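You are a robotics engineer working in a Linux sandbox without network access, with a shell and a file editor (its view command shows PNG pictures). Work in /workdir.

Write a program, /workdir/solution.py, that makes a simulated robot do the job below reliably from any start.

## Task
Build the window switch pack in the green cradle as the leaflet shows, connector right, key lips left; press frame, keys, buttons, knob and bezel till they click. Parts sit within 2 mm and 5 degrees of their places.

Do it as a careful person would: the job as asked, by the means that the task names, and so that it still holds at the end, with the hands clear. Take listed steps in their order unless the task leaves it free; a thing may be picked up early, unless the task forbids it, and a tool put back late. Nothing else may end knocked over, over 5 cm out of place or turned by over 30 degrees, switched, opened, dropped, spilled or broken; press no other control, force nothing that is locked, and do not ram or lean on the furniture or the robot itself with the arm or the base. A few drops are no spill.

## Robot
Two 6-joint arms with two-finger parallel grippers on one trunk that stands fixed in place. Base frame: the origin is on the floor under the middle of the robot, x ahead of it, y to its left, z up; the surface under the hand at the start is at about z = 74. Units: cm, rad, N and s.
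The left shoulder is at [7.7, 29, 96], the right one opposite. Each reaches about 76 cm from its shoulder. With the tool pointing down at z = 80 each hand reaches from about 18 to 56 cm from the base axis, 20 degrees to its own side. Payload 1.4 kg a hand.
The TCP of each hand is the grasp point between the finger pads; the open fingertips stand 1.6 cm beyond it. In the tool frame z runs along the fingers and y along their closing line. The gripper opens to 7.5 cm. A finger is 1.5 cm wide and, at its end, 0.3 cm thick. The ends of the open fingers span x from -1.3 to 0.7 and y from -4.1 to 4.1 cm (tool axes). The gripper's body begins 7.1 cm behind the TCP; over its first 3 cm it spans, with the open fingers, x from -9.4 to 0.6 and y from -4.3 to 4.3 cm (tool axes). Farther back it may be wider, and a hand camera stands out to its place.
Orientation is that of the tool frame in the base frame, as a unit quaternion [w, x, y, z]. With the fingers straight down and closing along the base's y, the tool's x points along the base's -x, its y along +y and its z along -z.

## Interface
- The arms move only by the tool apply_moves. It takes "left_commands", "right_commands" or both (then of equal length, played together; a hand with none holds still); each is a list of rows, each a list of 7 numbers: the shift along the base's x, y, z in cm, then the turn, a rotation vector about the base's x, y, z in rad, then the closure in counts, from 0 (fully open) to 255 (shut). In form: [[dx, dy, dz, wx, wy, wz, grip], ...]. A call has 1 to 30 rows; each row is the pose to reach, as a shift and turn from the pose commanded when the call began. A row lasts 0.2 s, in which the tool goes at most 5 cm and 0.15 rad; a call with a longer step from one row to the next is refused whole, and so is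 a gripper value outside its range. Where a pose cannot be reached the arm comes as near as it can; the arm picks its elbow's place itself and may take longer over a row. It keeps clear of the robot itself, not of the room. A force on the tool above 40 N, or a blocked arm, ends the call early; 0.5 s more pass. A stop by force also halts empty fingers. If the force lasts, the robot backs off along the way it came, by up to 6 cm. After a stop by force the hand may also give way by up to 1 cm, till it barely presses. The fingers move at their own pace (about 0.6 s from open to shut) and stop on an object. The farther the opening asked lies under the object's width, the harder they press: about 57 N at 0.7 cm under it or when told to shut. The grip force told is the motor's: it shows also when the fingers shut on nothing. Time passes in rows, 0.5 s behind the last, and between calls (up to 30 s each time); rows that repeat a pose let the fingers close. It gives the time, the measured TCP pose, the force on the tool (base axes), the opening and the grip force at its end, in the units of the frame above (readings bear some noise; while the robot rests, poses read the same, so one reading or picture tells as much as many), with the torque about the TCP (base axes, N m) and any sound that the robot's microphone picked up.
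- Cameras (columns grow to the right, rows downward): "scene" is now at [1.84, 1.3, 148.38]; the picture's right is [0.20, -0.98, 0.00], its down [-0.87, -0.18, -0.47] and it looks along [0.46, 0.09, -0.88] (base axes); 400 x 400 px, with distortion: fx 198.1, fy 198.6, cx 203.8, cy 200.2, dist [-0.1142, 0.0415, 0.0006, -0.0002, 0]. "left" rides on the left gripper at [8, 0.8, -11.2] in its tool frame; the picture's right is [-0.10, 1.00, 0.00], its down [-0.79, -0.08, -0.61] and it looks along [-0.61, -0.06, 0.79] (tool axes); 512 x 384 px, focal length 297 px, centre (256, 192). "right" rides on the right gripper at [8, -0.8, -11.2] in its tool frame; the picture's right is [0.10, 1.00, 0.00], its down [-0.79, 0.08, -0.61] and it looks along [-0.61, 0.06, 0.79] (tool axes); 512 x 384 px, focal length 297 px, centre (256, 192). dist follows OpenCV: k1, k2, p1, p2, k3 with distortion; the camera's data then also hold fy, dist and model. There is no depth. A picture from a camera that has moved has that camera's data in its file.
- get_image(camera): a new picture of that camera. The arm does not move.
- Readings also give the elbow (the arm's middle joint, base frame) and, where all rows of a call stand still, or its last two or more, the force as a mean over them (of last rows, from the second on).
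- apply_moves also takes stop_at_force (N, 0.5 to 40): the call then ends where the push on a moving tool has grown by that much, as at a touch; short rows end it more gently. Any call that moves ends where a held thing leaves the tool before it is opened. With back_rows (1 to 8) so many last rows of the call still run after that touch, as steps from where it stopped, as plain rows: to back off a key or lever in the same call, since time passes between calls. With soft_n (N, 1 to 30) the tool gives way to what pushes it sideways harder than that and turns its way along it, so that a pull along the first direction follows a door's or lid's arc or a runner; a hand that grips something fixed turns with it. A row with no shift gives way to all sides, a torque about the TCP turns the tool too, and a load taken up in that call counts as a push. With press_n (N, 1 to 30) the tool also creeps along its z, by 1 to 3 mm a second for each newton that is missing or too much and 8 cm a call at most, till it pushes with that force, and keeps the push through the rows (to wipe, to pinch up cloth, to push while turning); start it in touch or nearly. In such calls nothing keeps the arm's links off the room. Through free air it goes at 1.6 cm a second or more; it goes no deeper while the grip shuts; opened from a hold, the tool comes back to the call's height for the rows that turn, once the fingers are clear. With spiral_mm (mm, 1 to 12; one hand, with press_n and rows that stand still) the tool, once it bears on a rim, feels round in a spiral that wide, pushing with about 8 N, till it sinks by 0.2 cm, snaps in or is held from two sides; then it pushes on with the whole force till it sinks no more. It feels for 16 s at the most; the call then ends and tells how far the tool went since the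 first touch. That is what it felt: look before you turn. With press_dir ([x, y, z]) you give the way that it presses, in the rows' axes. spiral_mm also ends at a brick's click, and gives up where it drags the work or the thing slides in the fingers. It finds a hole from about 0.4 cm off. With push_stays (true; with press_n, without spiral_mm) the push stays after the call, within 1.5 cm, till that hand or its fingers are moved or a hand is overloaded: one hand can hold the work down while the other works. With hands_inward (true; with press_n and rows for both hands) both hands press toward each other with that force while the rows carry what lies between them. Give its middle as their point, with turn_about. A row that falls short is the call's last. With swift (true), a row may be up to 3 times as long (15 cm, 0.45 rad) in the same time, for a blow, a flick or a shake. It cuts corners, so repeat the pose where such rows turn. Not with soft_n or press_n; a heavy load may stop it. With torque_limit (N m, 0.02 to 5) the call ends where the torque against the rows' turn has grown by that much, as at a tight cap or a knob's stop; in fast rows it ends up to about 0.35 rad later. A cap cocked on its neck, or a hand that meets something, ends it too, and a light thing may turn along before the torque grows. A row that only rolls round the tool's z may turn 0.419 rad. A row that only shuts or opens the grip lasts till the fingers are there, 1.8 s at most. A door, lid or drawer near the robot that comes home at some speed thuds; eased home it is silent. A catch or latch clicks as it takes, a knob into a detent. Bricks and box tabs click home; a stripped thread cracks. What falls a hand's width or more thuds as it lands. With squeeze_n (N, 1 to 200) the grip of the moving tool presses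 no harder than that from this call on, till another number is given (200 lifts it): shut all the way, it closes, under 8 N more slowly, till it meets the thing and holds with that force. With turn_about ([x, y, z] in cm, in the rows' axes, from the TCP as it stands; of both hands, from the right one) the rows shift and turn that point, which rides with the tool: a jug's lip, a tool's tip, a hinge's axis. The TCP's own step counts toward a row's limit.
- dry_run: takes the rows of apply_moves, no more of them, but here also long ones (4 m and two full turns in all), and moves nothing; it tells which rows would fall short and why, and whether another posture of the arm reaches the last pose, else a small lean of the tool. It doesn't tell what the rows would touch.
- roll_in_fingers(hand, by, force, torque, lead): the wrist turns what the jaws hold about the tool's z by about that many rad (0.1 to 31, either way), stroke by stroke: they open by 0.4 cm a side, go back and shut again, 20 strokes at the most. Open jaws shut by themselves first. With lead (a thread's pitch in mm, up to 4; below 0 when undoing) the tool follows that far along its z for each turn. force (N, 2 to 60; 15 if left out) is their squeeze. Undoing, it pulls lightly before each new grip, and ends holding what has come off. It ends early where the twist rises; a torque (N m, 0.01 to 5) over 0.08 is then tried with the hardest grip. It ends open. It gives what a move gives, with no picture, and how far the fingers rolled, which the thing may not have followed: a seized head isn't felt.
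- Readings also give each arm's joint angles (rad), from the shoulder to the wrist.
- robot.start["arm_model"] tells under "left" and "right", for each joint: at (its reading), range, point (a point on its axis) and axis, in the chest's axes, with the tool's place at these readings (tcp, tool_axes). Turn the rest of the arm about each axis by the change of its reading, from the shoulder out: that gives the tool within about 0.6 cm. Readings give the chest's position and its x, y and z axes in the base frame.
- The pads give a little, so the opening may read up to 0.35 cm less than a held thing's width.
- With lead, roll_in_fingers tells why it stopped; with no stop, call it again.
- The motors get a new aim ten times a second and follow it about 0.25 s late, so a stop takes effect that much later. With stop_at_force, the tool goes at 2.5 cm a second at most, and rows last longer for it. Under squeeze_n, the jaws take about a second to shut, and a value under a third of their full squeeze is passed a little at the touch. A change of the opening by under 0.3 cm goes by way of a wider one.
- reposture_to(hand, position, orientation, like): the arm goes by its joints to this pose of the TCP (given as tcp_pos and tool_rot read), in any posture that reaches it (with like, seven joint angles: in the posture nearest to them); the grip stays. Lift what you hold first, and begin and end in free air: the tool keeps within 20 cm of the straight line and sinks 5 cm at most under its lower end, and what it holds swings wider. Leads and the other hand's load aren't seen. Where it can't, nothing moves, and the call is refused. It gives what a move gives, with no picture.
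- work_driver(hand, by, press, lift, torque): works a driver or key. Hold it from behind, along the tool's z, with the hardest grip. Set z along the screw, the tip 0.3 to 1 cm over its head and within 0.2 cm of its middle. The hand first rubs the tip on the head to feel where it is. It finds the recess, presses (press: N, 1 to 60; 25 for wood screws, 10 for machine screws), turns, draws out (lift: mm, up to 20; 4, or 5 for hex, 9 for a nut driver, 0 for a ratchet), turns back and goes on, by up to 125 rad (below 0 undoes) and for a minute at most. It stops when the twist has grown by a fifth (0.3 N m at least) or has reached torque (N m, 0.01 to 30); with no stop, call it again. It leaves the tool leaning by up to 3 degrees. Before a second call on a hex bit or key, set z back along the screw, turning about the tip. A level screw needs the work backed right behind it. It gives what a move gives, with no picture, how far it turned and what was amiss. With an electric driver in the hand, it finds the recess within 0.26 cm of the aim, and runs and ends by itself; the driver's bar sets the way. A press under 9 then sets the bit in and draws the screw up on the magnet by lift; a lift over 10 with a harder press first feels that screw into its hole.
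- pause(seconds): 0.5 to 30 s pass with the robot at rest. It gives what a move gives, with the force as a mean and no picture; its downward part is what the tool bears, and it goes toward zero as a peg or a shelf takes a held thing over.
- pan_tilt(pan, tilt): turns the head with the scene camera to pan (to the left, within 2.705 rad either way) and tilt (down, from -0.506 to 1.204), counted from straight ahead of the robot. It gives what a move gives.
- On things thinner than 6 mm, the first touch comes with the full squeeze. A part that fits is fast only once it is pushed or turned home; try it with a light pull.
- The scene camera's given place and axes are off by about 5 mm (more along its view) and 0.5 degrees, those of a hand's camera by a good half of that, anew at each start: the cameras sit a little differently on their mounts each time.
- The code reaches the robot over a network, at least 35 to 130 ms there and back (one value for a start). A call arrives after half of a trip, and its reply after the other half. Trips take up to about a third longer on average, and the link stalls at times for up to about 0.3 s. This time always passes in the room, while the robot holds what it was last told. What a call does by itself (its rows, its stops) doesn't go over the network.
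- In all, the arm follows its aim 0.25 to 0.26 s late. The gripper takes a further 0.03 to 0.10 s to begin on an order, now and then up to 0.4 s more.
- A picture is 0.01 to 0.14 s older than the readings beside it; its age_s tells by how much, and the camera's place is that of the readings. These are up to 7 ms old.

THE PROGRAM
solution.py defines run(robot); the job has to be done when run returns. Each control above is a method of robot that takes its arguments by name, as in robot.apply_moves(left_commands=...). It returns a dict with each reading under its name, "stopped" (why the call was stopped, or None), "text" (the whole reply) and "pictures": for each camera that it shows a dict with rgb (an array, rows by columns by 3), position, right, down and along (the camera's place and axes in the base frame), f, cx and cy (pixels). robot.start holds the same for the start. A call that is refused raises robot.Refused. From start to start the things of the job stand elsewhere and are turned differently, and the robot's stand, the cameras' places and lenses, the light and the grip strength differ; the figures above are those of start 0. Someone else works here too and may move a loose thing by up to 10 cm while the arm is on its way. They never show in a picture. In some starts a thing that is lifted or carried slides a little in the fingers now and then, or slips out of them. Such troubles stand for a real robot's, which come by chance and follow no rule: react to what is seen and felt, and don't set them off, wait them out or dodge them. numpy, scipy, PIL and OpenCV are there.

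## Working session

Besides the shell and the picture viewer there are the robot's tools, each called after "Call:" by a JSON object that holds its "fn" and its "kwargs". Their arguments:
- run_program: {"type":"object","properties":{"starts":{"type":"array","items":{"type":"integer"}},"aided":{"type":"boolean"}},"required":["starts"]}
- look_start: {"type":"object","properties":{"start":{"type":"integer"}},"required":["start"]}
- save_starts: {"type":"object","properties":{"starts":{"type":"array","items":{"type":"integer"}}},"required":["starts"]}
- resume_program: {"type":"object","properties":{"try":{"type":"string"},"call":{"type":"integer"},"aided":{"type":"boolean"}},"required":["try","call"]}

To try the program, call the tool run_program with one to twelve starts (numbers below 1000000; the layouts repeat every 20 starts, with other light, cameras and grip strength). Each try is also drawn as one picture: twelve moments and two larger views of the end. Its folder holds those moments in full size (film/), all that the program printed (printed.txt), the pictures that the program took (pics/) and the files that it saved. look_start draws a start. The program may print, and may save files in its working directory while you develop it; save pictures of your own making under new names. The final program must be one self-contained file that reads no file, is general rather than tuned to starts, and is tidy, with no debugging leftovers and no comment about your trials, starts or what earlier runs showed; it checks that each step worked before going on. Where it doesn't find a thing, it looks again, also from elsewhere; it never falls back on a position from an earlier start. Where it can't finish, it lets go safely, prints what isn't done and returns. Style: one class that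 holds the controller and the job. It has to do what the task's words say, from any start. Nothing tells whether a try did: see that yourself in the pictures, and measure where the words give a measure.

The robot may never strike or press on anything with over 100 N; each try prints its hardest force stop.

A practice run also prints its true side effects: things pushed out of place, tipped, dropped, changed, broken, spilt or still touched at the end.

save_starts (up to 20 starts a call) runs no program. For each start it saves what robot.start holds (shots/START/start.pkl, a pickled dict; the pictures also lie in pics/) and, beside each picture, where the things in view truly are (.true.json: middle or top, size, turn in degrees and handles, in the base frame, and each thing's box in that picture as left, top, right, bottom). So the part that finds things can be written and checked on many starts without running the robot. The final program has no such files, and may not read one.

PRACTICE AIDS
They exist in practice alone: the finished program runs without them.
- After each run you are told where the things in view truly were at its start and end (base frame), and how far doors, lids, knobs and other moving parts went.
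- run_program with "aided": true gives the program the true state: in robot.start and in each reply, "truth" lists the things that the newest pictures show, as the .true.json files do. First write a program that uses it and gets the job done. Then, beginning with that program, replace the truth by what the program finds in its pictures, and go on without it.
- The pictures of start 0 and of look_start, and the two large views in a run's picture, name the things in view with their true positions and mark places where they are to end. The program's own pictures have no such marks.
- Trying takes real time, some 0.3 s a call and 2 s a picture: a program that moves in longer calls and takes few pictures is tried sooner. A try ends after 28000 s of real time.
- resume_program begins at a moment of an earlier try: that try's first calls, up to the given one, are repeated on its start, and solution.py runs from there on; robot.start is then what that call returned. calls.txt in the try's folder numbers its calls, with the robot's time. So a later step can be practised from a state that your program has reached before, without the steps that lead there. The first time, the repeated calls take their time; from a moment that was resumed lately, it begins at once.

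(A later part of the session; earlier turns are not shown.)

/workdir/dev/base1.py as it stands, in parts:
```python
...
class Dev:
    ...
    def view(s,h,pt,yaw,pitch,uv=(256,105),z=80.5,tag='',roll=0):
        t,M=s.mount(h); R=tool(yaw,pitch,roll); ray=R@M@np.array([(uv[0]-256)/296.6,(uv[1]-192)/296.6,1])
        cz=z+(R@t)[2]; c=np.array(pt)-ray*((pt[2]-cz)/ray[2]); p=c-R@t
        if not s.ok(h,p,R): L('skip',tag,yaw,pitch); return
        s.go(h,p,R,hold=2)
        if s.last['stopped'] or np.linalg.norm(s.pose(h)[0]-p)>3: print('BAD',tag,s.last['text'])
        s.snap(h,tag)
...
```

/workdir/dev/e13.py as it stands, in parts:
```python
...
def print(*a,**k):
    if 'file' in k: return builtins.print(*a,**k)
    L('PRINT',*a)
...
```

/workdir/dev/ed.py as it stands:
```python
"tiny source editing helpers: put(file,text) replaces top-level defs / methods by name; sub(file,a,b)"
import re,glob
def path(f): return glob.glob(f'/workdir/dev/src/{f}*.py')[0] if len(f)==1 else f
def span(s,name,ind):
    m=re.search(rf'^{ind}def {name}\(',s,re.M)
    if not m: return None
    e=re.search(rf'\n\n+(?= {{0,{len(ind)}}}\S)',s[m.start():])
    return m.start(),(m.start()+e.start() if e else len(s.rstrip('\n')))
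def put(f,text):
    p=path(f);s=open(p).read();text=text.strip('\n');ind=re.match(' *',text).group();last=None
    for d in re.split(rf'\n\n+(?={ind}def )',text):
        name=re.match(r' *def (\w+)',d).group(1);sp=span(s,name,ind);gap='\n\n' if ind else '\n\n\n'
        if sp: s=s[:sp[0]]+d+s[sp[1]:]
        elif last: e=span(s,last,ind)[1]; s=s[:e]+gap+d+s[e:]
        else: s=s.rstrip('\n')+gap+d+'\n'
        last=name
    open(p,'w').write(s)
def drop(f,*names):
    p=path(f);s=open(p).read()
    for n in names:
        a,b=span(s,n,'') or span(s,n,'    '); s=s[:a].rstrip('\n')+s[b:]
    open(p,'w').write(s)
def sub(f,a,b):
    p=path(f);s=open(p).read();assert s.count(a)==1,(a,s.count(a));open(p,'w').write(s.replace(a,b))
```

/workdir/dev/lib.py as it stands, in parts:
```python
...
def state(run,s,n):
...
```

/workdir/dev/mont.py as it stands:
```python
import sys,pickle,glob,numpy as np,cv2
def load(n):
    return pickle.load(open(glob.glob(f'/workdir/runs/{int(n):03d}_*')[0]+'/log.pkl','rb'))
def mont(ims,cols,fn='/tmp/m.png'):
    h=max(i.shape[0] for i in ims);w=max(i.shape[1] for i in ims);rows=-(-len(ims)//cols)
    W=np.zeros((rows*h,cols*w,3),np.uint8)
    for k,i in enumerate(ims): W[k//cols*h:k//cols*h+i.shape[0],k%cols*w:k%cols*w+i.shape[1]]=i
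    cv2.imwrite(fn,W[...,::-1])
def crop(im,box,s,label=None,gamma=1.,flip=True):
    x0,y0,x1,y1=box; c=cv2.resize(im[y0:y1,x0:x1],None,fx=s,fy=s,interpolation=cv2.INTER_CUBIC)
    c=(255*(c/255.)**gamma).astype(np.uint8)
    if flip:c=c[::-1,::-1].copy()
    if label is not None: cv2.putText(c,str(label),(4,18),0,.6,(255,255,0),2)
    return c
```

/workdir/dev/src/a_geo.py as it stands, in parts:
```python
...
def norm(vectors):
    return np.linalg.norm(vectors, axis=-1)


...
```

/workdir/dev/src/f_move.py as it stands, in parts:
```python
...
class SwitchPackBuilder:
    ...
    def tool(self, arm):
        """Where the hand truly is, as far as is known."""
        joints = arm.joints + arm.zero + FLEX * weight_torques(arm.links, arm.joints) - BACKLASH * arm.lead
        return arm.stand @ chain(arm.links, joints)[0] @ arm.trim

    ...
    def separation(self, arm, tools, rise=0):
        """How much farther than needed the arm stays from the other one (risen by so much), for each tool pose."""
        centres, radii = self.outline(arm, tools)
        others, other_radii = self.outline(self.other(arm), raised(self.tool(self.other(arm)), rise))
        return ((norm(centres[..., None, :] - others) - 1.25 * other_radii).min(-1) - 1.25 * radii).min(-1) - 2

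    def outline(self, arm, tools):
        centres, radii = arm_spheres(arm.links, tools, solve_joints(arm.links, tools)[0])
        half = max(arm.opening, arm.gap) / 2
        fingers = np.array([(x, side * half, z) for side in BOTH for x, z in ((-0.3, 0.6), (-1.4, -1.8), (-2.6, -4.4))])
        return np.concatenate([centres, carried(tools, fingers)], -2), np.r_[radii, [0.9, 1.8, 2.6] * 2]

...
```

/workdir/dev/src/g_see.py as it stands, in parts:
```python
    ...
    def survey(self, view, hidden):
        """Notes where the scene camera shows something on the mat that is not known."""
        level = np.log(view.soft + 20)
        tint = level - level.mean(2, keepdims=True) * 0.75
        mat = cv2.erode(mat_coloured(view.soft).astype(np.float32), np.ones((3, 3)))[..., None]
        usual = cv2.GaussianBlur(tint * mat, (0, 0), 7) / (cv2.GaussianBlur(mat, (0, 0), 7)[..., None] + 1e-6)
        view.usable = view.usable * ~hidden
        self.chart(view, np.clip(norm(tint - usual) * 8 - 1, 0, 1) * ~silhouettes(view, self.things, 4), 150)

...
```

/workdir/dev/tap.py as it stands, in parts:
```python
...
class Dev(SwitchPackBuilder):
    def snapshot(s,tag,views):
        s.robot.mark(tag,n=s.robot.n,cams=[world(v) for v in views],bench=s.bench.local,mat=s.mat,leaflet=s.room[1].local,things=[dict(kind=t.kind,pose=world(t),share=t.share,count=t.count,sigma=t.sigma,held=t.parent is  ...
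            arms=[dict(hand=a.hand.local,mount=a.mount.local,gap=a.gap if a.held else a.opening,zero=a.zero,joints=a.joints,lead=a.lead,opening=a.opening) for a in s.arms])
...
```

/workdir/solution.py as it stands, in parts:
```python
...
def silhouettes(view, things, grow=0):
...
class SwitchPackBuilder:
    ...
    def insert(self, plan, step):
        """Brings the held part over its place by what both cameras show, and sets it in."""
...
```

```bash
cd /workdir/dev && cat > /tmp/e.py <<'EOF'
import sys; sys.path.insert(0,'/workdir/dev')
from ed import *
sub('g',"        view.usable = view.usable * ~hidden\n","        view.usable = view.usable * ~ndimage.binary_dilation(hidden | silhouettes(view, self.room[:2]), iterations=4)\n")
EOF
python3 /tmp/e.py && cat src/*.py tap.py e13.py > ../solution.py && python3 -c "import ast;ast.parse(open('/workdir/solution.py').read())"
```

```text
(no output)
```

Call:
{"fn": "run_program", "kwargs": {"starts": [0,1,4,9,11,13], "aided": true}}

```text
start 0: the program ran to its end; ended at 455 s after 300 calls; force stops 0; side effects: wp pusher is still touched; picture: runs/016_start0/film.png
truly, at the start (base frame, cm): dark grey housing middle [48.8, 21.3, 74.9], turned -50.0 degrees; green circuit board middle [36.4, 23.7, 75.4], turned -47.0 degrees; silicone key pad middle [30.8, 15.3, 75.5], turned -49.0 degrees; orange pusher middle [54.9, -10.3, 75.0], turned 49.0 degrees; orange pusher middle [61.3, -17.2, 75.0], turned -13.0 degrees; orange pusher middle [50.1, -7.4, 75.0], turned 111.0 degrees; orange pusher middle [37.4, -8.1, 75.0], turned -38.0 degrees; white guide frame middle [24.7, 11.5, 75.7], turned -48.0 degrees; silver window key middle [59.9, 8.5, 74.9], turned -61.0 degrees; silver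 window key middle [64.5, -4.9, 74.9], turned -56.0 degrees; black window key middle [59.0, -0.6, 74.9], turned -62.0 degrees; black window key middle [58.5, -6.1, 74.9], turned -75.0 degrees; red push button middle [39.2, -1.1, 74.7], turned 80.0 degrees; blue push button middle [32.5, 0.3, 74.7], turned -71.0 degrees; green push button middle [30.1, 2.6, 74.7], turned -155.0 degrees; black mirror knob middle [47.8, -13.2, 75.0], turned 45.0 degrees
truly, at the end (base frame, cm): dark grey housing middle [50.4, 7.7, 75.7], turned -45.0 degrees; orange pusher middle [27.1, -29.6, 99.1], turned 0.0 degrees; orange pusher middle [47.5, 8.8, 77.0], turned 45.0 degrees; orange pusher middle [49.2, 10.5, 77.0], turned -135.0 degrees; white guide frame middle [49.9, 8.2, 76.7], turned -45.0 degrees; silver window key middle [59.9, 8.5, 74.9], turned -61.0 degrees; silver window key middle [64.5, -4.9, 74.9], turned -56.0 degrees; black window key middle [59.0, -0.6, 74.9], turned -62.0 degrees; black window key middle [58.5, -6.1, 74.9], turned -75.0 degrees; red push button middle [39.2, -1.1, 74.7], turned 80.0 degrees; blue push button middle [32.5, 0.3, 74.7], turned -71.0 degrees; green push button middle [30.1, 2.6, 74.7], turned -155.0 degrees; black mirror knob middle [47.8, -13.2, 75.0], turned 45.0 degrees; grey trim bezel middle [71.0, 0.3, 74.7], turned -67.0 degrees; grey tray middle [13.7, 38.4, 75.1], turned -45.0 degrees
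6 1 0

start 1: the program ran to its end; ended at 712 s after 385 calls; force stops 0; side effects: none; picture: runs/016_start1/film.png
truly, at the start (base frame, cm): dark grey housing middle [55.8, 13.3, 74.9], turned -94.0 degrees; green circuit board middle [46.0, 11.3, 75.4], turned -90.0 degrees; silicone key pad middle [36.6, 11.3, 75.5], turned -99.0 degrees; orange pusher middle [42.8, 20.5, 75.0], turned 120.0 degrees; orange pusher middle [33.4, -21.7, 75.0], turned 154.0 degrees; orange pusher middle [35.6, -26.1, 75.0], turned 153.0 degrees; orange pusher middle [52.7, -29.1, 75.0], turned -58.0 degrees; white guide frame middle [28.1, 12.0, 75.7], turned -84.0 degrees; silver window key middle [48.3, -22.1, 74.9], turned -78.0 degrees; silver window key middle [48.8, -30.5, 74.9], turned -74.0 degrees; black window key middle [38.3, -22.3, 74.9], turned -122.0 degrees; black window key middle [37.3, -34.7, 74.9], turned -114.0 degrees; red push button middle [33.6, 1.1, 74.7], turned -158.0 degrees; blue push button middle [32.3, -30.2, 74.7], turned -154.0 degrees; green push button middle [40.5, 0.7, 74.7], turned -128.0 degrees; black mirror knob middle [27.1, -0.2, 75.0], turned 138.0 degrees
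truly, at the end (base frame, cm): dark grey housing middle [46.0, -10.2, 75.7], turned -90.0 degrees; green circuit board middle [46.0, -9.6, 75.5], turned -90.0 degrees; silicone key pad middle [46.0, -9.5, 75.8], turned -90.0 degrees; orange pusher middle [44.9, -7.4, 77.0], turned 1.0 degrees; orange pusher middle [26.9, -32.7, 74.4], turned 174.0 degrees; orange pusher middle [47.2, -7.5, 77.0], turned 0.0 degrees; orange pusher middle [47.2, -11.7, 77.0], turned -180.0 degrees; white guide frame middle [46.0, -9.5, 76.7], turned -90.0 degrees; silver window key middle [48.3, -22.1, 74.9], turned -78.0 degrees; silver window key middle [48.8, -30.5, 74.9], turned -74.0 degrees; black window key middle [38.3, -22.3, 74.9], turned -122.0 degrees; black window key middle [37.3, -34.7, 74.9], turned -114.0 degrees; red push button middle [33.7, 0.6, 74.7], turned -160.0 degrees; blue push button middle [32.3, -30.2, 74.7], turned -154.0 degrees; green push button middle [40.5, 0.7, 74.7], turned -128.0 degrees; black mirror knob middle [27.1, -0.2, 75.0], turned 138.0 degrees
7 1 0

start 4: the program ran to its end; ended at 843 s after 578 calls; force stops 0; side effects: wp red is still touched; wp rocker is still touched; picture: runs/016_start4/film.png
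truly, at the start (base frame, cm): dark grey housing middle [54.1, 28.2, 74.9], turned -41.0 degrees; green circuit board middle [39.9, 27.6, 75.4], turned -58.0 degrees; silicone key pad middle [33.6, 22.7, 75.5], turned -44.0 degrees; orange pusher middle [41.3, 16.1, 75.0], turned 131.0 degrees; orange pusher middle [64.5, -2.2, 75.0], turned 17.0 degrees; orange pusher middle [61.2, 20.4, 75.0], turned 144.0 degrees; orange pusher middle [40.5, 6.4, 75.0], turned -173.0 degrees; white guide frame middle [27.9, 15.2, 75.7], turned -49.0 degrees; silver window key middle [62.3, 2.6, 74.9], turned -24.0 degrees; silver window key middle [59.5, -9.7, 74.9], turned -66.0 degrees; black window key middle [55.1, -4.1, 74.9], turned -53.0 degrees; red push button middle [50.6, -6.8, 74.7], turned -166.0 degrees; blue push button middle [48.6, 39.8, 74.7], turned -4.0 degrees; green push button middle [49.7, -15.1, 74.7], turned 56.0 degrees; black mirror knob middle [38.9, 0.3, 75.0], turned 25.0 degrees; grey trim bezel middle [72.4, 4.4, 74.7], turned 128.0 degrees
truly, at the end (base frame, cm): dark grey housing middle [53.9, 11.2, 75.7], turned -45.0 degrees; white guide frame middle [53.4, 11.7, 76.7], turned -45.0 degrees; silver window key middle [52.6, 14.1, 77.5], turned -44.0 degrees; silver window key middle [50.9, 12.4, 77.5], turned -45.0 degrees; black window key middle [55.6, 11.2, 77.5], turned -45.0 degrees; black window key middle [53.9, 9.5, 77.5], turned -44.0 degrees; red push button middle [48.7, 14.7, 78.2], turned 136.0 degrees; green push button middle [49.7, -15.1, 74.7], turned 56.0 degrees; black mirror knob middle [38.9, 0.3, 75.0], turned 25.0 degrees; grey trim bezel middle [72.4, 4.4, 74.7], turned 128.0 degrees; leaflet middle [76.0,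 31.3, 87.3], turned -43.0 degrees; grey tray middle [17.2, 41.9, 75.1], turned -45.0 degrees
12 6 1

start 9: the program ran to its end; ended at 1046 s after 633 calls; force stops 0; side effects: none; picture: runs/016_start9/film.png
truly, at the start (base frame, cm): dark grey housing middle [46.9, 24.7, 74.9], turned 127.0 degrees; green circuit board middle [36.7, 23.7, 75.4], turned -43.0 degrees; silicone key pad middle [29.0, 17.9, 75.5], turned -46.0 degrees; orange pusher middle [30.3, 0.1, 75.0], turned -179.0 degrees; orange pusher middle [34.3, 0.9, 75.0], turned -74.0 degrees; orange pusher middle [44.3, -19.6, 75.0], turned 77.0 degrees; orange pusher middle [54.9, 13.9, 75.0], turned 54.0 degrees; white guide frame middle [21.9, 10.0, 75.7], turned -43.0 degrees; silver window key middle [58.7, -0.8, 74.9], turned -44.0 degrees; silver window key middle [56.6, -12.6, 74.9], turned -66.0 degrees; black window key middle [56.9, -5.2, 74.9], turned -80.0 degrees; black window key middle [56.8, -18.7, 74.9], turned 19.0 degrees; red push button middle [50.4, -14.1, 74.7], turned -161.0 degrees; blue push button middle [44.7, 5.0, 74.7], turned 136.0 degrees; green push button middle [61.2, 16.0, 74.7], turned -57.0 degrees; grey trim bezel middle [64.5, 3.6, 74.7], turned -56.0 degrees
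truly, at the end (base frame, cm): dark grey housing middle [50.3, 7.6, 75.7], turned -45.0 degrees; white guide frame middle [49.8, 8.1, 76.7], turned -45.0 degrees; silver window key middle [49.1, 10.5, 77.5], turned -45.0 degrees; silver window key middle [47.4, 8.8, 77.5], turned -45.0 degrees; black window key middle [50.4, 5.9, 77.5], turned -45.0 degrees; black window key middle [52.1, 7.6, 77.5], turned -45.0 degrees; red push button middle [44.9, 11.3, 77.5], turned 135.0 degrees; blue push button middle [54.8, 4.9, 77.5], turned 46.0 degrees; green push button middle [53.1, 3.2, 77.5], turned -135.0 degrees; black mirror knob middle [46.6, 13.0, 77.7], turned 55.0 degrees; grey trim bezel middle [49.8, 8.1, 76.8], turned 135.0 degrees; grey tray middle [13.6, 38.4, 75.1], turned -45.0 degrees
17 10 0

start 11: the program ran to its end; ended at 649 s after 433 calls; force stops 0; side effects: none; picture: runs/016_start11/film.png
truly, at the start (base frame, cm): dark grey housing middle [44.0, 29.3, 74.9], turned -42.0 degrees; green circuit board middle [34.8, 22.4, 75.4], turned -43.0 degrees; silicone key pad middle [30.2, 17.5, 75.5], turned -49.0 degrees; orange pusher middle [56.0, -7.3, 75.0], turned 100.0 degrees; orange pusher middle [40.2, 9.7, 75.0], turned 68.0 degrees; orange pusher middle [42.3, -14.9, 75.0], turned 105.0 degrees; orange pusher middle [45.3, 20.6, 75.0], turned -93.0 degrees; white guide frame middle [23.1, 9.2, 75.7], turned -22.0 degrees; silver window key middle [60.8, 0.0, 74.9], turned -76.0 degrees; black window key middle [51.0, -5.6, 74.9], turned 51.0 degrees; black window key middle [47.3, -14.0, 74.9], turned -62.0 degrees; red push button middle [52.6, 15.6, 74.7], turned -26.0 degrees; green push button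 middle [45.0, -8.0, 74.7], turned 20.0 degrees; black mirror knob middle [48.9, 18.2, 75.0], turned 176.0 degrees; grey trim bezel middle [64.9, 9.0, 74.7], turned -47.0 degrees; grey tray middle [13.7, 38.4, 75.1], turned -45.0 degrees
truly, at the end (base frame, cm): dark grey housing middle [50.4, 7.6, 75.7], turned -45.0 degrees; orange pusher middle [52.3, 7.5, 77.0], turned 46.0 degrees; orange pusher middle [47.5, 8.8, 77.0], turned -45.0 degrees; orange pusher middle [50.6, 5.8, 77.0], turned 47.0 degrees; orange pusher middle [49.2, 10.4, 77.0], turned -135.0 degrees; white guide frame middle [49.9, 8.1, 76.7], turned -45.0 degrees; silver window key middle [49.2, 10.6, 77.5], turned -46.0 degrees; silver window key middle [69.6, -3.6, 74.9], turned -15.0 degrees; black window key middle [51.0, -5.6, 74.9], turned 51.0 degrees; black window key middle [47.3, -14.0, 74.9], turned -62.0 degrees; red push button middle [52.6, 15.6, 74.7], turned -26.0 degrees; blue push button middle [72.1, 0.9, 74.7], turned -148.0 degrees; green push button middle [45.0, -8.0, 74.7], turned 20.0 degrees; black mirror knob middle [48.9, 18.2, 75.0], turned 176.0 degrees; grey trim bezel middle [64.9, 9.0, 74.7], turned -47.0 degrees; grey tray middle [13.7, 38.4, 75.1], turned -45.0 degrees
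9 2 0

start 13: the program ran to its end; ended at 772 s after 485 calls; force stops 0; side effects: none; picture: runs/016_start13/film.png
truly, at the start (base frame, cm): dark grey housing middle [44.4, 26.0, 74.9], turned -47.0 degrees; green circuit board middle [36.7, 23.4, 75.4], turned -49.0 degrees; silicone key pad middle [31.9, 18.0, 75.5], turned -47.0 degrees; orange pusher middle [37.4, 0.6, 75.0], turned -66.0 degrees; orange pusher middle [49.7, 28.2, 75.0], turned 74.0 degrees; white guide frame middle [23.5, 11.2, 75.7], turned -45.0 degrees; silver window key middle [62.6, 1.1, 74.9], turned -59.0 degrees; silver window key middle [55.6, -12.6, 74.9], turned -45.0 degrees; black window key middle [67.3, -1.3, 74.9], turned -20.0 degrees; black window key middle [56.2, -6.2, 74.9], turned -45.0 degrees; red push button middle [41.3, 13.2, 74.7], turned 73.0 degrees; blue push button middle [64.6, 6.5, 74.7], turned -149.0 degrees; grey trim bezel middle [71.2, -13.7, 74.7], turned 11.0 degrees; grey tray middle [13.7, 38.4, 75.1], turned -45.0 degrees; leaflet middle [71.2, 25.3, 87.3], turned -47.0 degrees; door middle [19.2, -82.9, 99.9], turned to 0.0 degrees (shut 0.0, open 100.0)
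truly, at the end (base frame, cm): dark grey housing middle [50.4, 7.7, 75.7], turned -45.0 degrees; orange pusher middle [50.5, 5.9, 77.0], turned 45.0 degrees; white guide frame middle [49.9, 8.2, 76.7], turned -45.0 degrees; silver window key middle [47.4, 8.9, 77.5], turned -45.0 degrees; silver window key middle [49.1, 10.6, 77.5], turned -46.0 degrees; black window key middle [67.3, -1.3, 74.9], turned -20.0 degrees; black window key middle [52.1, 7.6, 77.5], turned -45.0 degrees; red push button middle [41.3, 13.2, 74.7], turned 73.0 degrees; blue push button middle [64.6, 6.5, 74.7], turned -149.0 degrees; black mirror knob middle [40.1, -3.8, 75.0], turned -24.0 degrees; grey trim bezel middle [71.2, -13.7, 74.7], turned 11.0 degrees; grey tray middle [13.7, 38.4, 75.1], turned -45.0 degrees
truly, parts that move: door turns from 0 (shut) to 100 (open) degrees: 0 at the start, 0 to 0 on the way, 0 at the end
11 4 0
```

```bash
cd /workdir/runs; for s in 0 1 4 9 11 13; do echo "--- $s"; grep -E "=====|PRINT|!|TAP" 016_start$s/log.txt | grep -v "'heard': 'snap'}" | cut -c1-200 | awk '/=====/{printf "%s ", $2":"$(NF-1); next}{print ""; printf "%s", $0; print ""}' | grep -v '^$' | uniq -c | cut -c5-230; done
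```

```text
--- 0
  1 housing:22 board:57 pad:82 
  1 PRINT Trying again: the pad is out of reach.
  1 frame:113 pusher:178 pusher:213 pusher:265 
  1    ! 273 apply_moves {'right hand out of reach, approached as far as the arm can': 'row 13 (row 13: the arm would meet the other arm; short by 0.4 cm and 0.0 rad)'}
  1 PRINT Trying again: the right arm stopped short: out of reach.
  1    ! 276 apply_moves {'right hand out of reach, approached as far as the arm can': 'row 1 (row 1: the arm would meet the other arm; short by 0.4 cm and 0.035 rad)'}
  1 PRINT Trying again: the right arm stopped short: out of reach.
  1    ! 279 apply_moves {'right hand out of reach, approached as far as the arm can': 'row 1 (row 1: the arm would meet the other arm; short by 1.1 cm and 0.052 rad)'}
  1 PRINT Trying again: the right arm stopped short: out of reach.
  1    ! 282 apply_moves {'right hand out of reach, approached as far as the arm can': 'row 1 (row 1: the arm would meet the other arm; short by 0.5 cm and 0.035 rad)'}
  1 PRINT Trying again: the right arm stopped short: out of reach.
  1    ! 285 apply_moves {'right hand out of reach, approached as far as the arm can': 'row 1 (row 1: the arm would meet the other arm; short by 0.3 cm and 0.052 rad)'}
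  1 PRINT Trying again: the right arm stopped short: out of reach.
  1    ! 288 apply_moves {'right hand out of reach, approached as far as the arm can': 'row 1 (row 1: the arm would meet the other arm; short by 0.5 cm and 0.052 rad)'}
  1 PRINT Trying again: the right arm stopped short: out of reach.
  1    ! 291 apply_moves {'right hand out of reach, approached as far as the arm can': 'row 1 (row 1: the arm would meet the other arm; short by 0.4 cm and 0.035 rad)'}
  1 PRINT Trying again: the right arm stopped short: out of reach.
  1    ! 294 apply_moves {'right hand out of reach, approached as far as the arm can': 'row 2 (row 2: the arm would meet the other arm; short by 0.6 cm and 0.122 rad)'}
  1 PRINT Trying again: the right arm stopped short: out of reach.
  1 PRINT Giving up: the pusher could not be built in. Not done: pusher, pusher, silver key, silver key, black key, black key, red button, knob, green button, blue button, bezel.
  1    ! 297 apply_moves {'right hand out of reach, approached as far as the arm can': 'row 1 (row 1: the arm would meet the other arm; short by 0.4 cm and 0.035 rad)'}
--- 1
  1 housing:22 board:47 pad:74 frame:103 
  5 PRINT Trying again: the frame is out of reach.
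  1 pusher:168 
  1 PRINT Trying again: the pusher has turned in the fingers.
  1 pusher:224 pusher:271 pusher:316 
  2 PRINT Trying again: the fingers have not caught the pusher.
  1    ! 367 apply_moves {'left hand out of reach, approached as far as the arm can': 'row 16 (row 16: the arm would meet the other arm; short by 1.6 cm and 0.052 rad)'}
  1 PRINT Trying again: the left arm stopped short: out of reach.
  1    ! 370 apply_moves {'left hand out of reach, approached as far as the arm can': 'row 1 (row 1: the arm would meet the other arm; short by 0.9 cm and 0.017 rad)'}
  1 PRINT Trying again: the left arm stopped short: out of reach.
  1    ! 373 apply_moves {'left hand out of reach, approached as far as the arm can': 'row 1 (row 1: the arm would meet the other arm; short by 1.3 cm and 0.035 rad)'}
  1 PRINT Trying again: the left arm stopped short: out of reach.
  1    ! 376 apply_moves {'left hand out of reach, approached as far as the arm can': 'row 1 (row 1: the arm would meet the other arm; short by 1.2 cm and 0.035 rad)'}
  1 PRINT Trying again: the left arm stopped short: out of reach.
  1    ! 379 apply_moves {'left hand out of reach, approached as far as the arm can': 'row 1 (row 1: the arm would meet the other arm; short by 1.3 cm and 0.035 rad)'}
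  1 PRINT Trying again: the left arm stopped short: out of reach.
  1    ! 382 apply_moves {'left hand out of reach, approached as far as the arm can': 'row 1 (row 1: the arm would meet the other arm; short by 1.4 cm and 0.035 rad)'}
  1 PRINT Trying again: the left arm stopped short: out of reach.
  1 PRINT Giving up: the pusher could not be built in. Not done: pusher, silver key, silver key, black key, black key, red button, knob, green button, blue button, bezel.
--- 4
  1 housing:23 board:55 pad:94 frame:146 pusher:192 pusher:225 pusher:260 pusher:304 silver:355 silver:383 
  1    ! 423 apply_moves {'heard': 'pop'}
  1 TAP silver key (0, 0, 1.74) 10
  1 black:432 black:472 red:519 
  1    ! 560 apply_moves {'left hand out of reach, approached as far as the arm can': 'row 9 (row 9: the arm would meet the other arm; short by 0.8 cm and 0.017 rad)'}
  1 PRINT Trying again: the left arm stopped short: out of reach.
  1    ! 562 apply_moves {'left hand out of reach, approached as far as the arm can': 'row 1 (row 1: the arm would meet the other arm; short by 0.5 cm and 0.017 rad)'}
  1 PRINT Trying again: the left arm stopped short: out of reach.
  1    ! 564 apply_moves {'left hand out of reach, approached as far as the arm can': 'row 1 (row 1: the arm would meet the other arm; short by 0.4 cm and 0.017 rad)'}
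  1 PRINT Trying again: the left arm stopped short: out of reach.
  1    ! 566 apply_moves {'left hand out of reach, approached as far as the arm can': 'row 1 (row 1: the arm would meet the other arm; short by 0.5 cm and 0.017 rad)'}
  1 PRINT Trying again: the left arm stopped short: out of reach.
  1    ! 568 apply_moves {'left hand out of reach, approached as far as the arm can': 'row 1 (row 1: the arm would meet the other arm; short by 0.4 cm and 0.017 rad)'}
  1 PRINT Trying again: the left arm stopped short: out of reach.
  1    ! 570 apply_moves {'left hand out of reach, approached as far as the arm can': 'row 1 (row 1: the arm would meet the other arm; short by 0.5 cm and 0.017 rad)'}
  1 PRINT Trying again: the left arm stopped short: out of reach.
  1    ! 572 apply_moves {'left hand out of reach, approached as far as the arm can': 'row 1 (row 1: the arm would meet the other arm; short by 0.4 cm and 0.017 rad)'}
  1 PRINT Trying again: the left arm stopped short: out of reach.
  1    ! 574 apply_moves {'left hand out of reach, approached as far as the arm can': 'row 1 (row 1: the arm would meet the other arm; short by 0.4 cm and 0.017 rad)'}
  1 PRINT Trying again: the left arm stopped short: out of reach.
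  1 PRINT Giving up: the red button could not be built in. Not done: red button, knob, green button, blue button, bezel.
  1    ! 576 apply_moves {'left hand out of reach, approached as far as the arm can': 'row 1 (row 1: the arm would meet the other arm; short by 0.4 cm and 0.017 rad)'}
  1    ! 577 apply_moves {'left hand out of reach, approached as far as the arm can': 'row 1 (row 1: the arm would meet the other arm; short by 0.4 cm and 0.017 rad)'}
--- 9
  1 housing:22 board:64 pad:94 frame:137 pusher:176 pusher:204 pusher:228 pusher:268 silver:311 silver:336 black:380 black:425 red:456 knob:482 green:524 blue:557 bezel:592 
  1 PRINT The switch pack is built.
--- 11
  1 housing:22 board:58 pad:110 
  1 PRINT Trying again: the pad is out of reach.
  1 frame:173 
  1 PRINT Trying again: the frame is out of reach.
  1 pusher:241 pusher:267 pusher:297 pusher:329 silver:366 silver:402 
  8 PRINT Trying again: the silver key is out of reach.
  1 PRINT Giving up: the silver key could not be built in. Not done: silver key, black key, black key, red button, knob, green button, blue button, bezel.
--- 13
  1 housing:26 board:57 
  1 PRINT Trying again: no board is to be seen.
  1 pad:132 frame:161 pusher:205 pusher:240 pusher:267 pusher:291 silver:331 silver:382 black:414 black:454 
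  8 PRINT Trying again: the black key is out of reach.
  1 PRINT Giving up: the black key could not be built in. Not done: black key, red button, knob, green button, blue button, bezel.
```

```bash
cd /workdir/dev; cat > t.py <<'EOF'
from lib import *
names=['h']*4+['m13','m17','brk','cam']+[f'fore{i}' for i in range(6)]+[f'up{i}' for i in range(4)]+['f']*6
for run,s,n in [(16,0,273),(16,1,367),(16,4,560),(16,0,276),(16,1,370),(16,4,562)]:
    b=state(run,s,n)
    (c0,r0),(c1,r1)=[b.outline(a,b.tool(a)) for a in b.arms]
    D=norm(c0[:,None]-c1)-r0[:,None]-r1
    print(run,s,n,[ (b.tool(a)[:3,3].round(1),a.joints.round(2)) for a in b.arms],b.separation(b.arms[0],b.tool(b.arms[0])).round(1))
    for k in np.argsort(D.ravel())[:4]:
        i,j=np.unravel_index(k,D.shape);print('   ',names[i],names[j],D[i,j].round(1),c0[i].round(1),c1[j].round(1))
EOF
python3 t.py; cd ../runs; grep -B12 -m1 "! 273" 016_start0/log.txt | cut -c1-220; grep -B22 -m1 "! 367" 016_start1/log.txt | cut -c1-220; grep -B12 -m1 "! 560" 016_start4/log.txt | cut -c1-220
```

```text
16 0 273 [(array([41.6, 19.9, 90.6]), array([ 0.13,  0.17,  1.99,  0.59,  1.04, -0.89])), (array([31.8,  7.9, 82.7]), array([0.96, 0.78, 1.34, 0.79, 1.57, 0.11]))] -1.3
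    f h 2.2 [38.  18.8 95.7] [32.6 13.7 92.7]
    f h 2.3 [38.2 18.2 92.9] [32.6 13.7 92.7]
    f h 3.5 [38.5 17.7 90.3] [32.6 13.7 92.7]
    f h 4.0 [38.2 18.2 92.9] [37.7  9.2 92.5]
16 1 367 [(array([ 26.5, -28.3,  81.9]), array([ 1.17,  0.99,  1.16,  0.18,  1.3 , -0.23])), (array([ 27.2, -29.7, 101. ]), array([-0.  , -0.15,  1.83,  1.35,  1.55, -0.02]))] -0.5
    m17 f 2.8 [ 26.5 -18.8  96.7] [ 27.4 -25.9 100.5]
    m13 f 3.0 [ 26.6 -21.7  94. ] [ 27.4 -25.9 100.5]
    m17 f 3.5 [ 26.5 -18.8  96.7] [ 28.3 -26.  103. ]
    h f 4.1 [ 30.2 -26.5  92.8] [ 27.4 -25.9 100.5]
16 4 560 [(array([48.8, 14.2, 78.5]), array([ 0.42,  1.36,  0.43,  1.49,  1.65, -0.38])), (array([43.5,  4.4, 87.7]), array([ 0.66,  0.63,  1.47,  0.48,  1.21, -0.44]))] -4.2
    fore4 h -0.1 [ 49.9  10.6 101.4] [47.4  3.4 98.5]
    fore3 h 0.2 [ 45.3  12.6 101.4] [41.   5.8 98.9]
    fore2 h 1.0 [ 40.7  14.6 101.3] [41.   5.8 98.9]
    fore5 h 1.1 [ 54.6   8.5 101.5] [47.4  3.4 98.5]
16 0 276 [(array([41.6, 19.8, 90.6]), array([ 0.13,  0.17,  1.99,  0.59,  1.04, -0.89])), (array([31.8,  7.9, 82.8]), array([0.97, 0.78, 1.32, 0.8 , 1.57, 0.09]))] -1.3
    f h 2.2 [38.  18.8 95.7] [32.5 13.8 92.8]
    f h 2.3 [38.2 18.2 92.9] [32.5 13.8 92.8]
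    f h 3.5 [38.5 17.7 90.3] [32.5 13.8 92.8]
    f h 3.8 [38.2 18.2 92.9] [37.7  9.4 92.6]
16 1 370 [(array([ 26.7, -28.5,  82.2]), array([ 1.17,  0.99,  1.15,  0.19,  1.29, -0.23])), (array([ 27.2, -29.7, 101. ]), array([-0.  , -0.15,  1.83,  1.35,  1.55, -0.02]))] -0.7
    m17 f 2.6 [ 26.6 -18.8  96.9] [ 27.5 -26.  100.6]
    m13 f 2.7 [ 26.7 -21.8  94.2] [ 27.5 -26.  100.6]
    m17 f 3.3 [ 26.6 -18.8  96.9] [ 28.3 -26.  103.1]
    h f 3.9 [ 30.2 -26.7  93.1] [ 27.5 -26.  100.6]
16 4 562 [(array([48.8, 14.3, 78.5]), array([ 0.42,  1.36,  0.43,  1.49,  1.65, -0.38])), (array([43.5,  4.4, 87.7]), array([ 0.66,  0.63,  1.47,  0.48,  1.21, -0.44]))] -4.2
    fore4 h -0.1 [ 49.9  10.6 101.4] [47.4  3.5 98.5]
    fore3 h 0.2 [ 45.3  12.6 101.4] [41.   5.8 98.9]
    fore2 h 1.0 [ 40.7  14.6 101.3] [41.   5.8 98.9]
    fore5 h 1.1 [ 54.6   8.5 101.5] [47.4  3.5 98.5]
press 1 261 [-0.1  1.5  0.2]
 look#265 t=409.5 cpu=0.7 l[ 0.2 -1.   0.5  0.1 -0.1 -0.1] r[ 0.4 -0.3  0.6  0.   0.2  0. ] *cra0.94 *pus0.80
seat [-0.3 -0.1  0.3 -0.5 -0.7 -0.3] 0.8 ([47.5, 8.8, 77.0], 45.0, 0, [76.0, 78.0])
===== pusher 265 409.5
plan pusher@[16.6 -9.5 -0. ]94/0 s0.00x0 ('right', 25, 2.6, True)
 look#267 t=413.9 cpu=0.3 r[-0.1 -2.  -0.5  0.1  0.2  0.2] *pus0.95
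   + new pusher@[26.  -9.8  0. ]121/0 s0.94x42 e0.91 m1.90
   stock cpu=0.4
   settle#268 [-0.9  0.5 -0.9] 0.4
   settle#269 [-2.8 -0.  -2.7] 0.9
gap 270 0.68 0.8 [-0.   0.   0.2  0.  -0.2  0. ]
 look#272 t=421.5 cpu=0.3 r[-0.5  0.   0.4 -0.1  0.2  0. ] *pus1.00 held[-0.8  0.3  0.6 -0.1  2.8 -0. ]
   ! 273 apply_moves {'right hand out of reach, approached as far as the arm can': 'row 13 (row 13: the arm would meet the other arm; short by 0.4 cm and 0.0 rad)'}
 look#320 t=592.5 cpu=0.2 r[ 0.6 -0.6  0.1 -0.1 -0.1  0.1] *pus1.00
   settle#321 [2.2 0.5 5.8] 3 [2.3 0.6 6.3] 1.6
   settle#325 [ 1.8  3.8 12.8] 3 [ 3.   4.4 14. ] 2.4
PRINT Trying again: the fingers have not caught the pusher.
plan pusher@[  0.6 -15.1   0.4]-56/90 s1.00x21 ('right', 19, 4.5, True)
 look#337 t=625.9 cpu=0.3 r[-0.4  0.  -0.7 -0.1  0.1 -0. ] *pus0.99
   stock cpu=0.5
   settle#338 [-0.9 -0.7 -0.2] 0.5
   settle#339 [-3.1 -2.1 -0.8] 1 [-0.6 -0.7 -0.3] 0.4
gap 342 0.68 0.79 [ 0.4  0.   0.1  0.  -0.1  0. ]
 look#344 t=636.1 cpu=0.3 r[-0.1 -0.  -0.7 -0.2  0.1 -0.1] *pus1.00 held[-0.4  0.   0.3  0.   0.2  0.1]
 look#346 t=640.9 cpu=0.3 r[-0.7 -0.5  0.6 -0.1  0.  -0.1] *pus1.00 held[-0.1  0.   0.  -0.   0.   0. ]
 look#351 t=648.7 cpu=0.3 r[-0.7 -1.3  0.5  0.1  0.1 -0.2] *pus0.99
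   + new blue button@[ 20.6 -13.7  -0. ]116/0 s0.96x32 e0.79 m2.50
   stock cpu=1.0
plan pusher@[ 23.7 -19.2   0.4]-154/90 s0.99x30 ('right', -41, 3.0, True)
 look#353 t=655.9 cpu=0.1 r[-0.1 -0.3 -0.1  0.1  0.   0.1] *pus0.99
   stock cpu=0.6
   settle#354 [-0.8 -0.4 -0.7] 0.1
   settle#355 [-2.5 -1.7  3.3] 3 [-2.  -2.1  3.4] 4.0
PRINT Trying again: the fingers have not caught the pusher.
plan pusher@[ 23.8 -19.3   0.4]-165/90 s0.99x20 ('left', 49, 3.6, True)
   ! 367 apply_moves {'left hand out of reach, approached as far as the arm can': 'row 16 (row 16: the arm would meet the other arm; short by 1.6 cm and 0.052 rad)'}
 look#546 t=807.1 cpu=0.8 l[ 0.   0.7  0.1 -0.2  0.1 -0. ] r[-0.  -0.2  0.4  0.1 -0.2  0.1] *cra0.88 *red0.88 *fra0.70 sil0.57 held[ 0.4 -0.1  0.9  0.   1.2  0.1]
   settle#546 [ 0.4 -1.2  0.8] 9.8
   settle#546 [ 0.4 -1.2  0.8] 4 [ 0.4  0.8 -0.8] 9.7
 look#552 t=812.8 cpu=0.8 l[ 0.2  0.5 -0.1 -0.2  0.2 -0. ] r[ 0.  -0.1  0.4  0.1 -0.3  0.1] *cra0.88 *red0.77 *fra0.69 sil0.51 held[-0.1 -0.  -0.3 -0.  -0.7  0.1]
   settle#552 [-0.4 -0.1 -0.7] 9.6
   settle#552 [-0.4 -0.1 -0.7] 9.6
 look#554 t=812.8 cpu=0.8 l[ 0.2  0.4 -0.1 -0.2  0.2 -0. ] r[ 0.  -0.   0.5  0.1 -0.3  0.1] *cra0.88 *red0.81 *fra0.69 sil0.51 held[-0.3 -0.   2.1 -0.   7.8  0.1]
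   settle#554 [-1.1  0.4  0.5] 12.3
   settle#554 [-1.1  0.4  0.5] 12.3
 look#556 t=812.8 cpu=0.9 l[ 0.3  0.5 -0.1 -0.1  0.2 -0. ] r[ 0.1  0.1  0.4  0.1 -0.3  0.1] *cra0.87 *red0.80 *fra0.70 sil0.51 held[-0.1 -0.   0.1 -0.   0.5  0. ]
sunk 557 [  0.7   1.2   7.7   1.4 -47.4  -1.5]
press 1 559 [1.8 3.3 9.3]
   ! 560 apply_moves {'left hand out of reach, approached as far as the arm can': 'row 9 (row 9: the arm would meet the other arm; short by 0.8 cm and 0.017 rad)'}
```

```bash
cd /workdir/runs; sed -n '/===== red/,/! 560/p' 016_start4/log.txt | cut -c1-220; cd ../dev; S=300 python3 show.py 16 4 526+ 531+ 538+ 546+ 554+ 556
```

```text
===== red button 519 768.0
plan red button@[ 11.1 -14.9  -0. ]58/1 s0.00x0 ('left', 36, 1.5, False)
 look#522 t=775.3 cpu=0.2 l[ 0.3 -0.1 -0.3  0.1  0.3  0. ] gre0.51 *red1.00
   stock cpu=1.8
   settle#523 [-2.3  3.3 -8.6] 0.6
   settle#524 [1.2 0.3 0.6] 0.6
gap 526 1.33 1.4 [-3.3  0.  -1.2  0.   0.3  0. ]
 look#528 t=785.2 cpu=0.2 l[0.9 0.1 0.1 0.  0.5 0.1] gre0.44 *red0.57 held[ 0.5 -0.   5.5  0.   2.4 -0. ]
 look#532 t=793.8 cpu=0.8 l[ 0.   0.1  0.5 -0.1  0.  -0. ] r[-0.1 -0.3  0.2  0.1 -0.1  0.1] *cra0.87 *red0.95 *fra0.82 held[ 1.7 -0.   2.  -0.2 -9.4  0.1]
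   settle#533 [0.4 0.4 1.1] 2 [0.6 0.3 0.7] 0.9
 look#537 t=799.4 cpu=0.9 l[ 0.2  0.5  0.1 -0.2  0.2 -0.1] r[-0.3 -0.3  0.2  0.1 -0.1  0.1] *cra0.88 *red0.54 *fra0.71 sil0.58 held[ 0.   0.   0.1 -0.1 -0.2  0. ]
   settle#537 [ 1.1 -1.   0.5] 5.2
   settle#537 [ 1.1 -1.   0.5] 2 [-0.2 -0.1 -1.3] 4.3
 look#541 t=802.7 cpu=0.8 l[ 0.2  0.5  0.2 -0.2  0.2 -0.1] r[-0.1 -0.2  0.3  0.1 -0.2  0.1] *cra0.87 *red0.68 *fra0.69 sil0.58 held[ 1.6 -0.   1.4 -0.1  0.8  0.1]
   settle#541 [ 0.  -2.   0.7] 6.9
   settle#541 [ 0.  -2.   0.7] 3 [ 0.2  0.2 -0.7] 5.7
 look#546 t=807.1 cpu=0.8 l[ 0.   0.7  0.1 -0.2  0.1 -0. ] r[-0.  -0.2  0.4  0.1 -0.2  0.1] *cra0.88 *red0.88 *fra0.70 sil0.57 held[ 0.4 -0.1  0.9  0.   1.2  0.1]
   settle#546 [ 0.4 -1.2  0.8] 9.8
   settle#546 [ 0.4 -1.2  0.8] 4 [ 0.4  0.8 -0.8] 9.7
 look#552 t=812.8 cpu=0.8 l[ 0.2  0.5 -0.1 -0.2  0.2 -0. ] r[ 0.  -0.1  0.4  0.1 -0.3  0.1] *cra0.88 *red0.77 *fra0.69 sil0.51 held[-0.1 -0.  -0.3 -0.  -0.7  0.1]
   settle#552 [-0.4 -0.1 -0.7] 9.6
   settle#552 [-0.4 -0.1 -0.7] 9.6
 look#554 t=812.8 cpu=0.8 l[ 0.2  0.4 -0.1 -0.2  0.2 -0. ] r[ 0.  -0.   0.5  0.1 -0.3  0.1] *cra0.88 *red0.81 *fra0.69 sil0.51 held[-0.3 -0.   2.1 -0.   7.8  0.1]
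   settle#554 [-1.1  0.4  0.5] 12.3
   settle#554 [-1.1  0.4  0.5] 12.3
 look#556 t=812.8 cpu=0.9 l[ 0.3  0.5 -0.1 -0.1  0.2 -0. ] r[ 0.1  0.1  0.4  0.1 -0.3  0.1] *cra0.87 *red0.80 *fra0.70 sil0.51 held[-0.1 -0.   0.1 -0.   0.5  0. ]
sunk 557 [  0.7   1.2   7.7   1.4 -47.4  -1.5]
press 1 559 [1.8 3.3 9.3]
   ! 560 apply_moves {'left hand out of reach, approached as far as the arm can': 'row 9 (row 9: the arm would meet the other arm; short by 0.8 cm and 0.017 rad)'}
```

View /tmp/m.png

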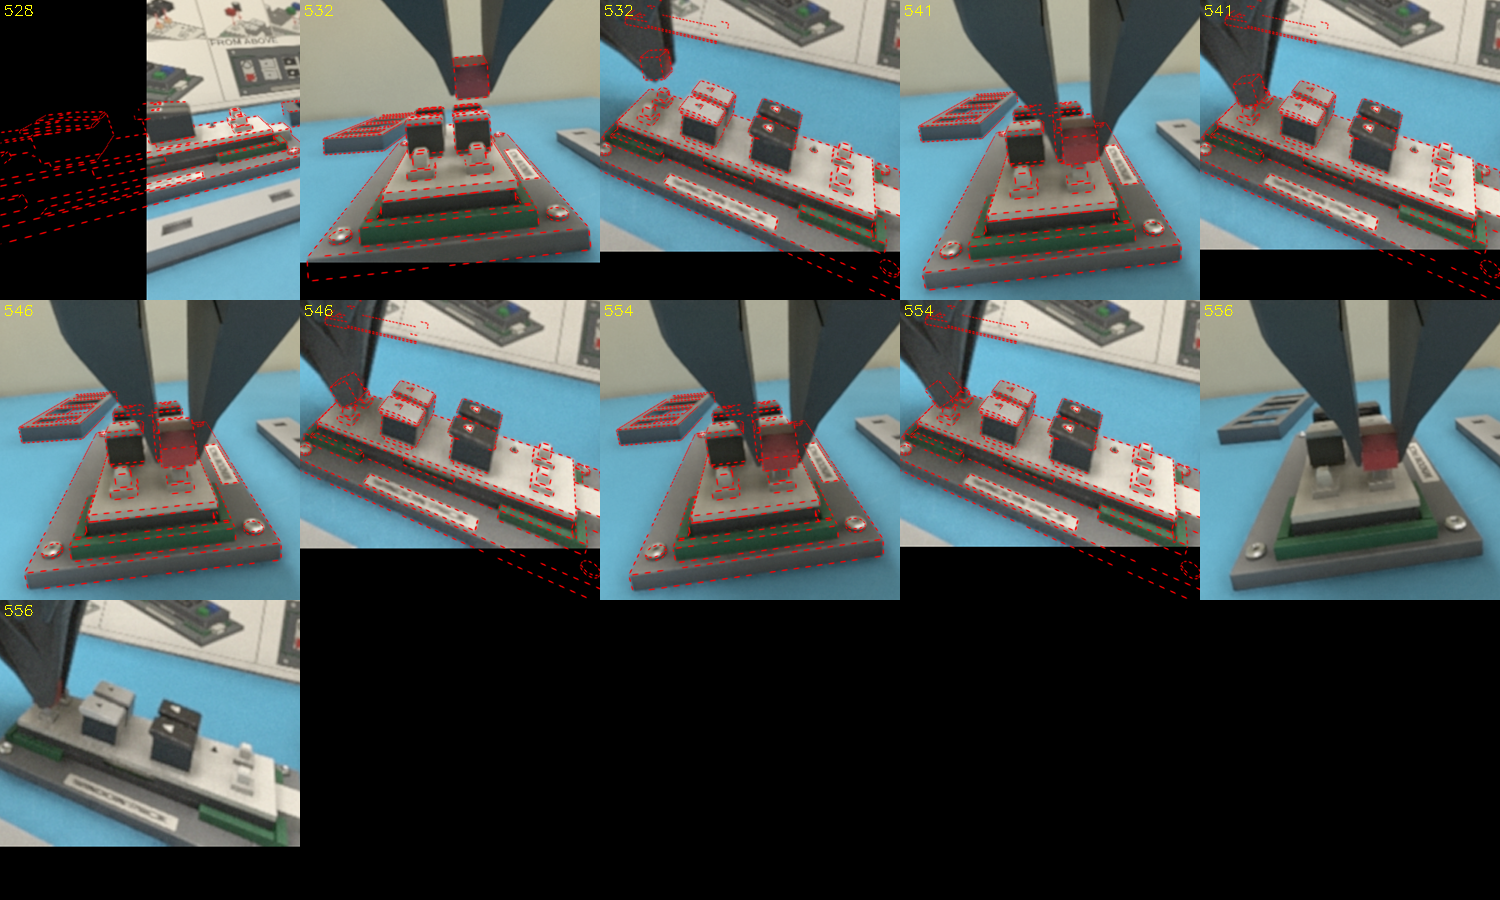

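```bash
cd /workdir/dev; sed -i 's/held=t.parent is not s.bench/held=any(t is a.held for a in s.arms)/' e13.py; S=300 python3 show.py 16 4 522:red 528:red 528:red+ 532:red 532:red+ 537:red 537:red+ 556:red 556:red+
```

```text
(no output)
```

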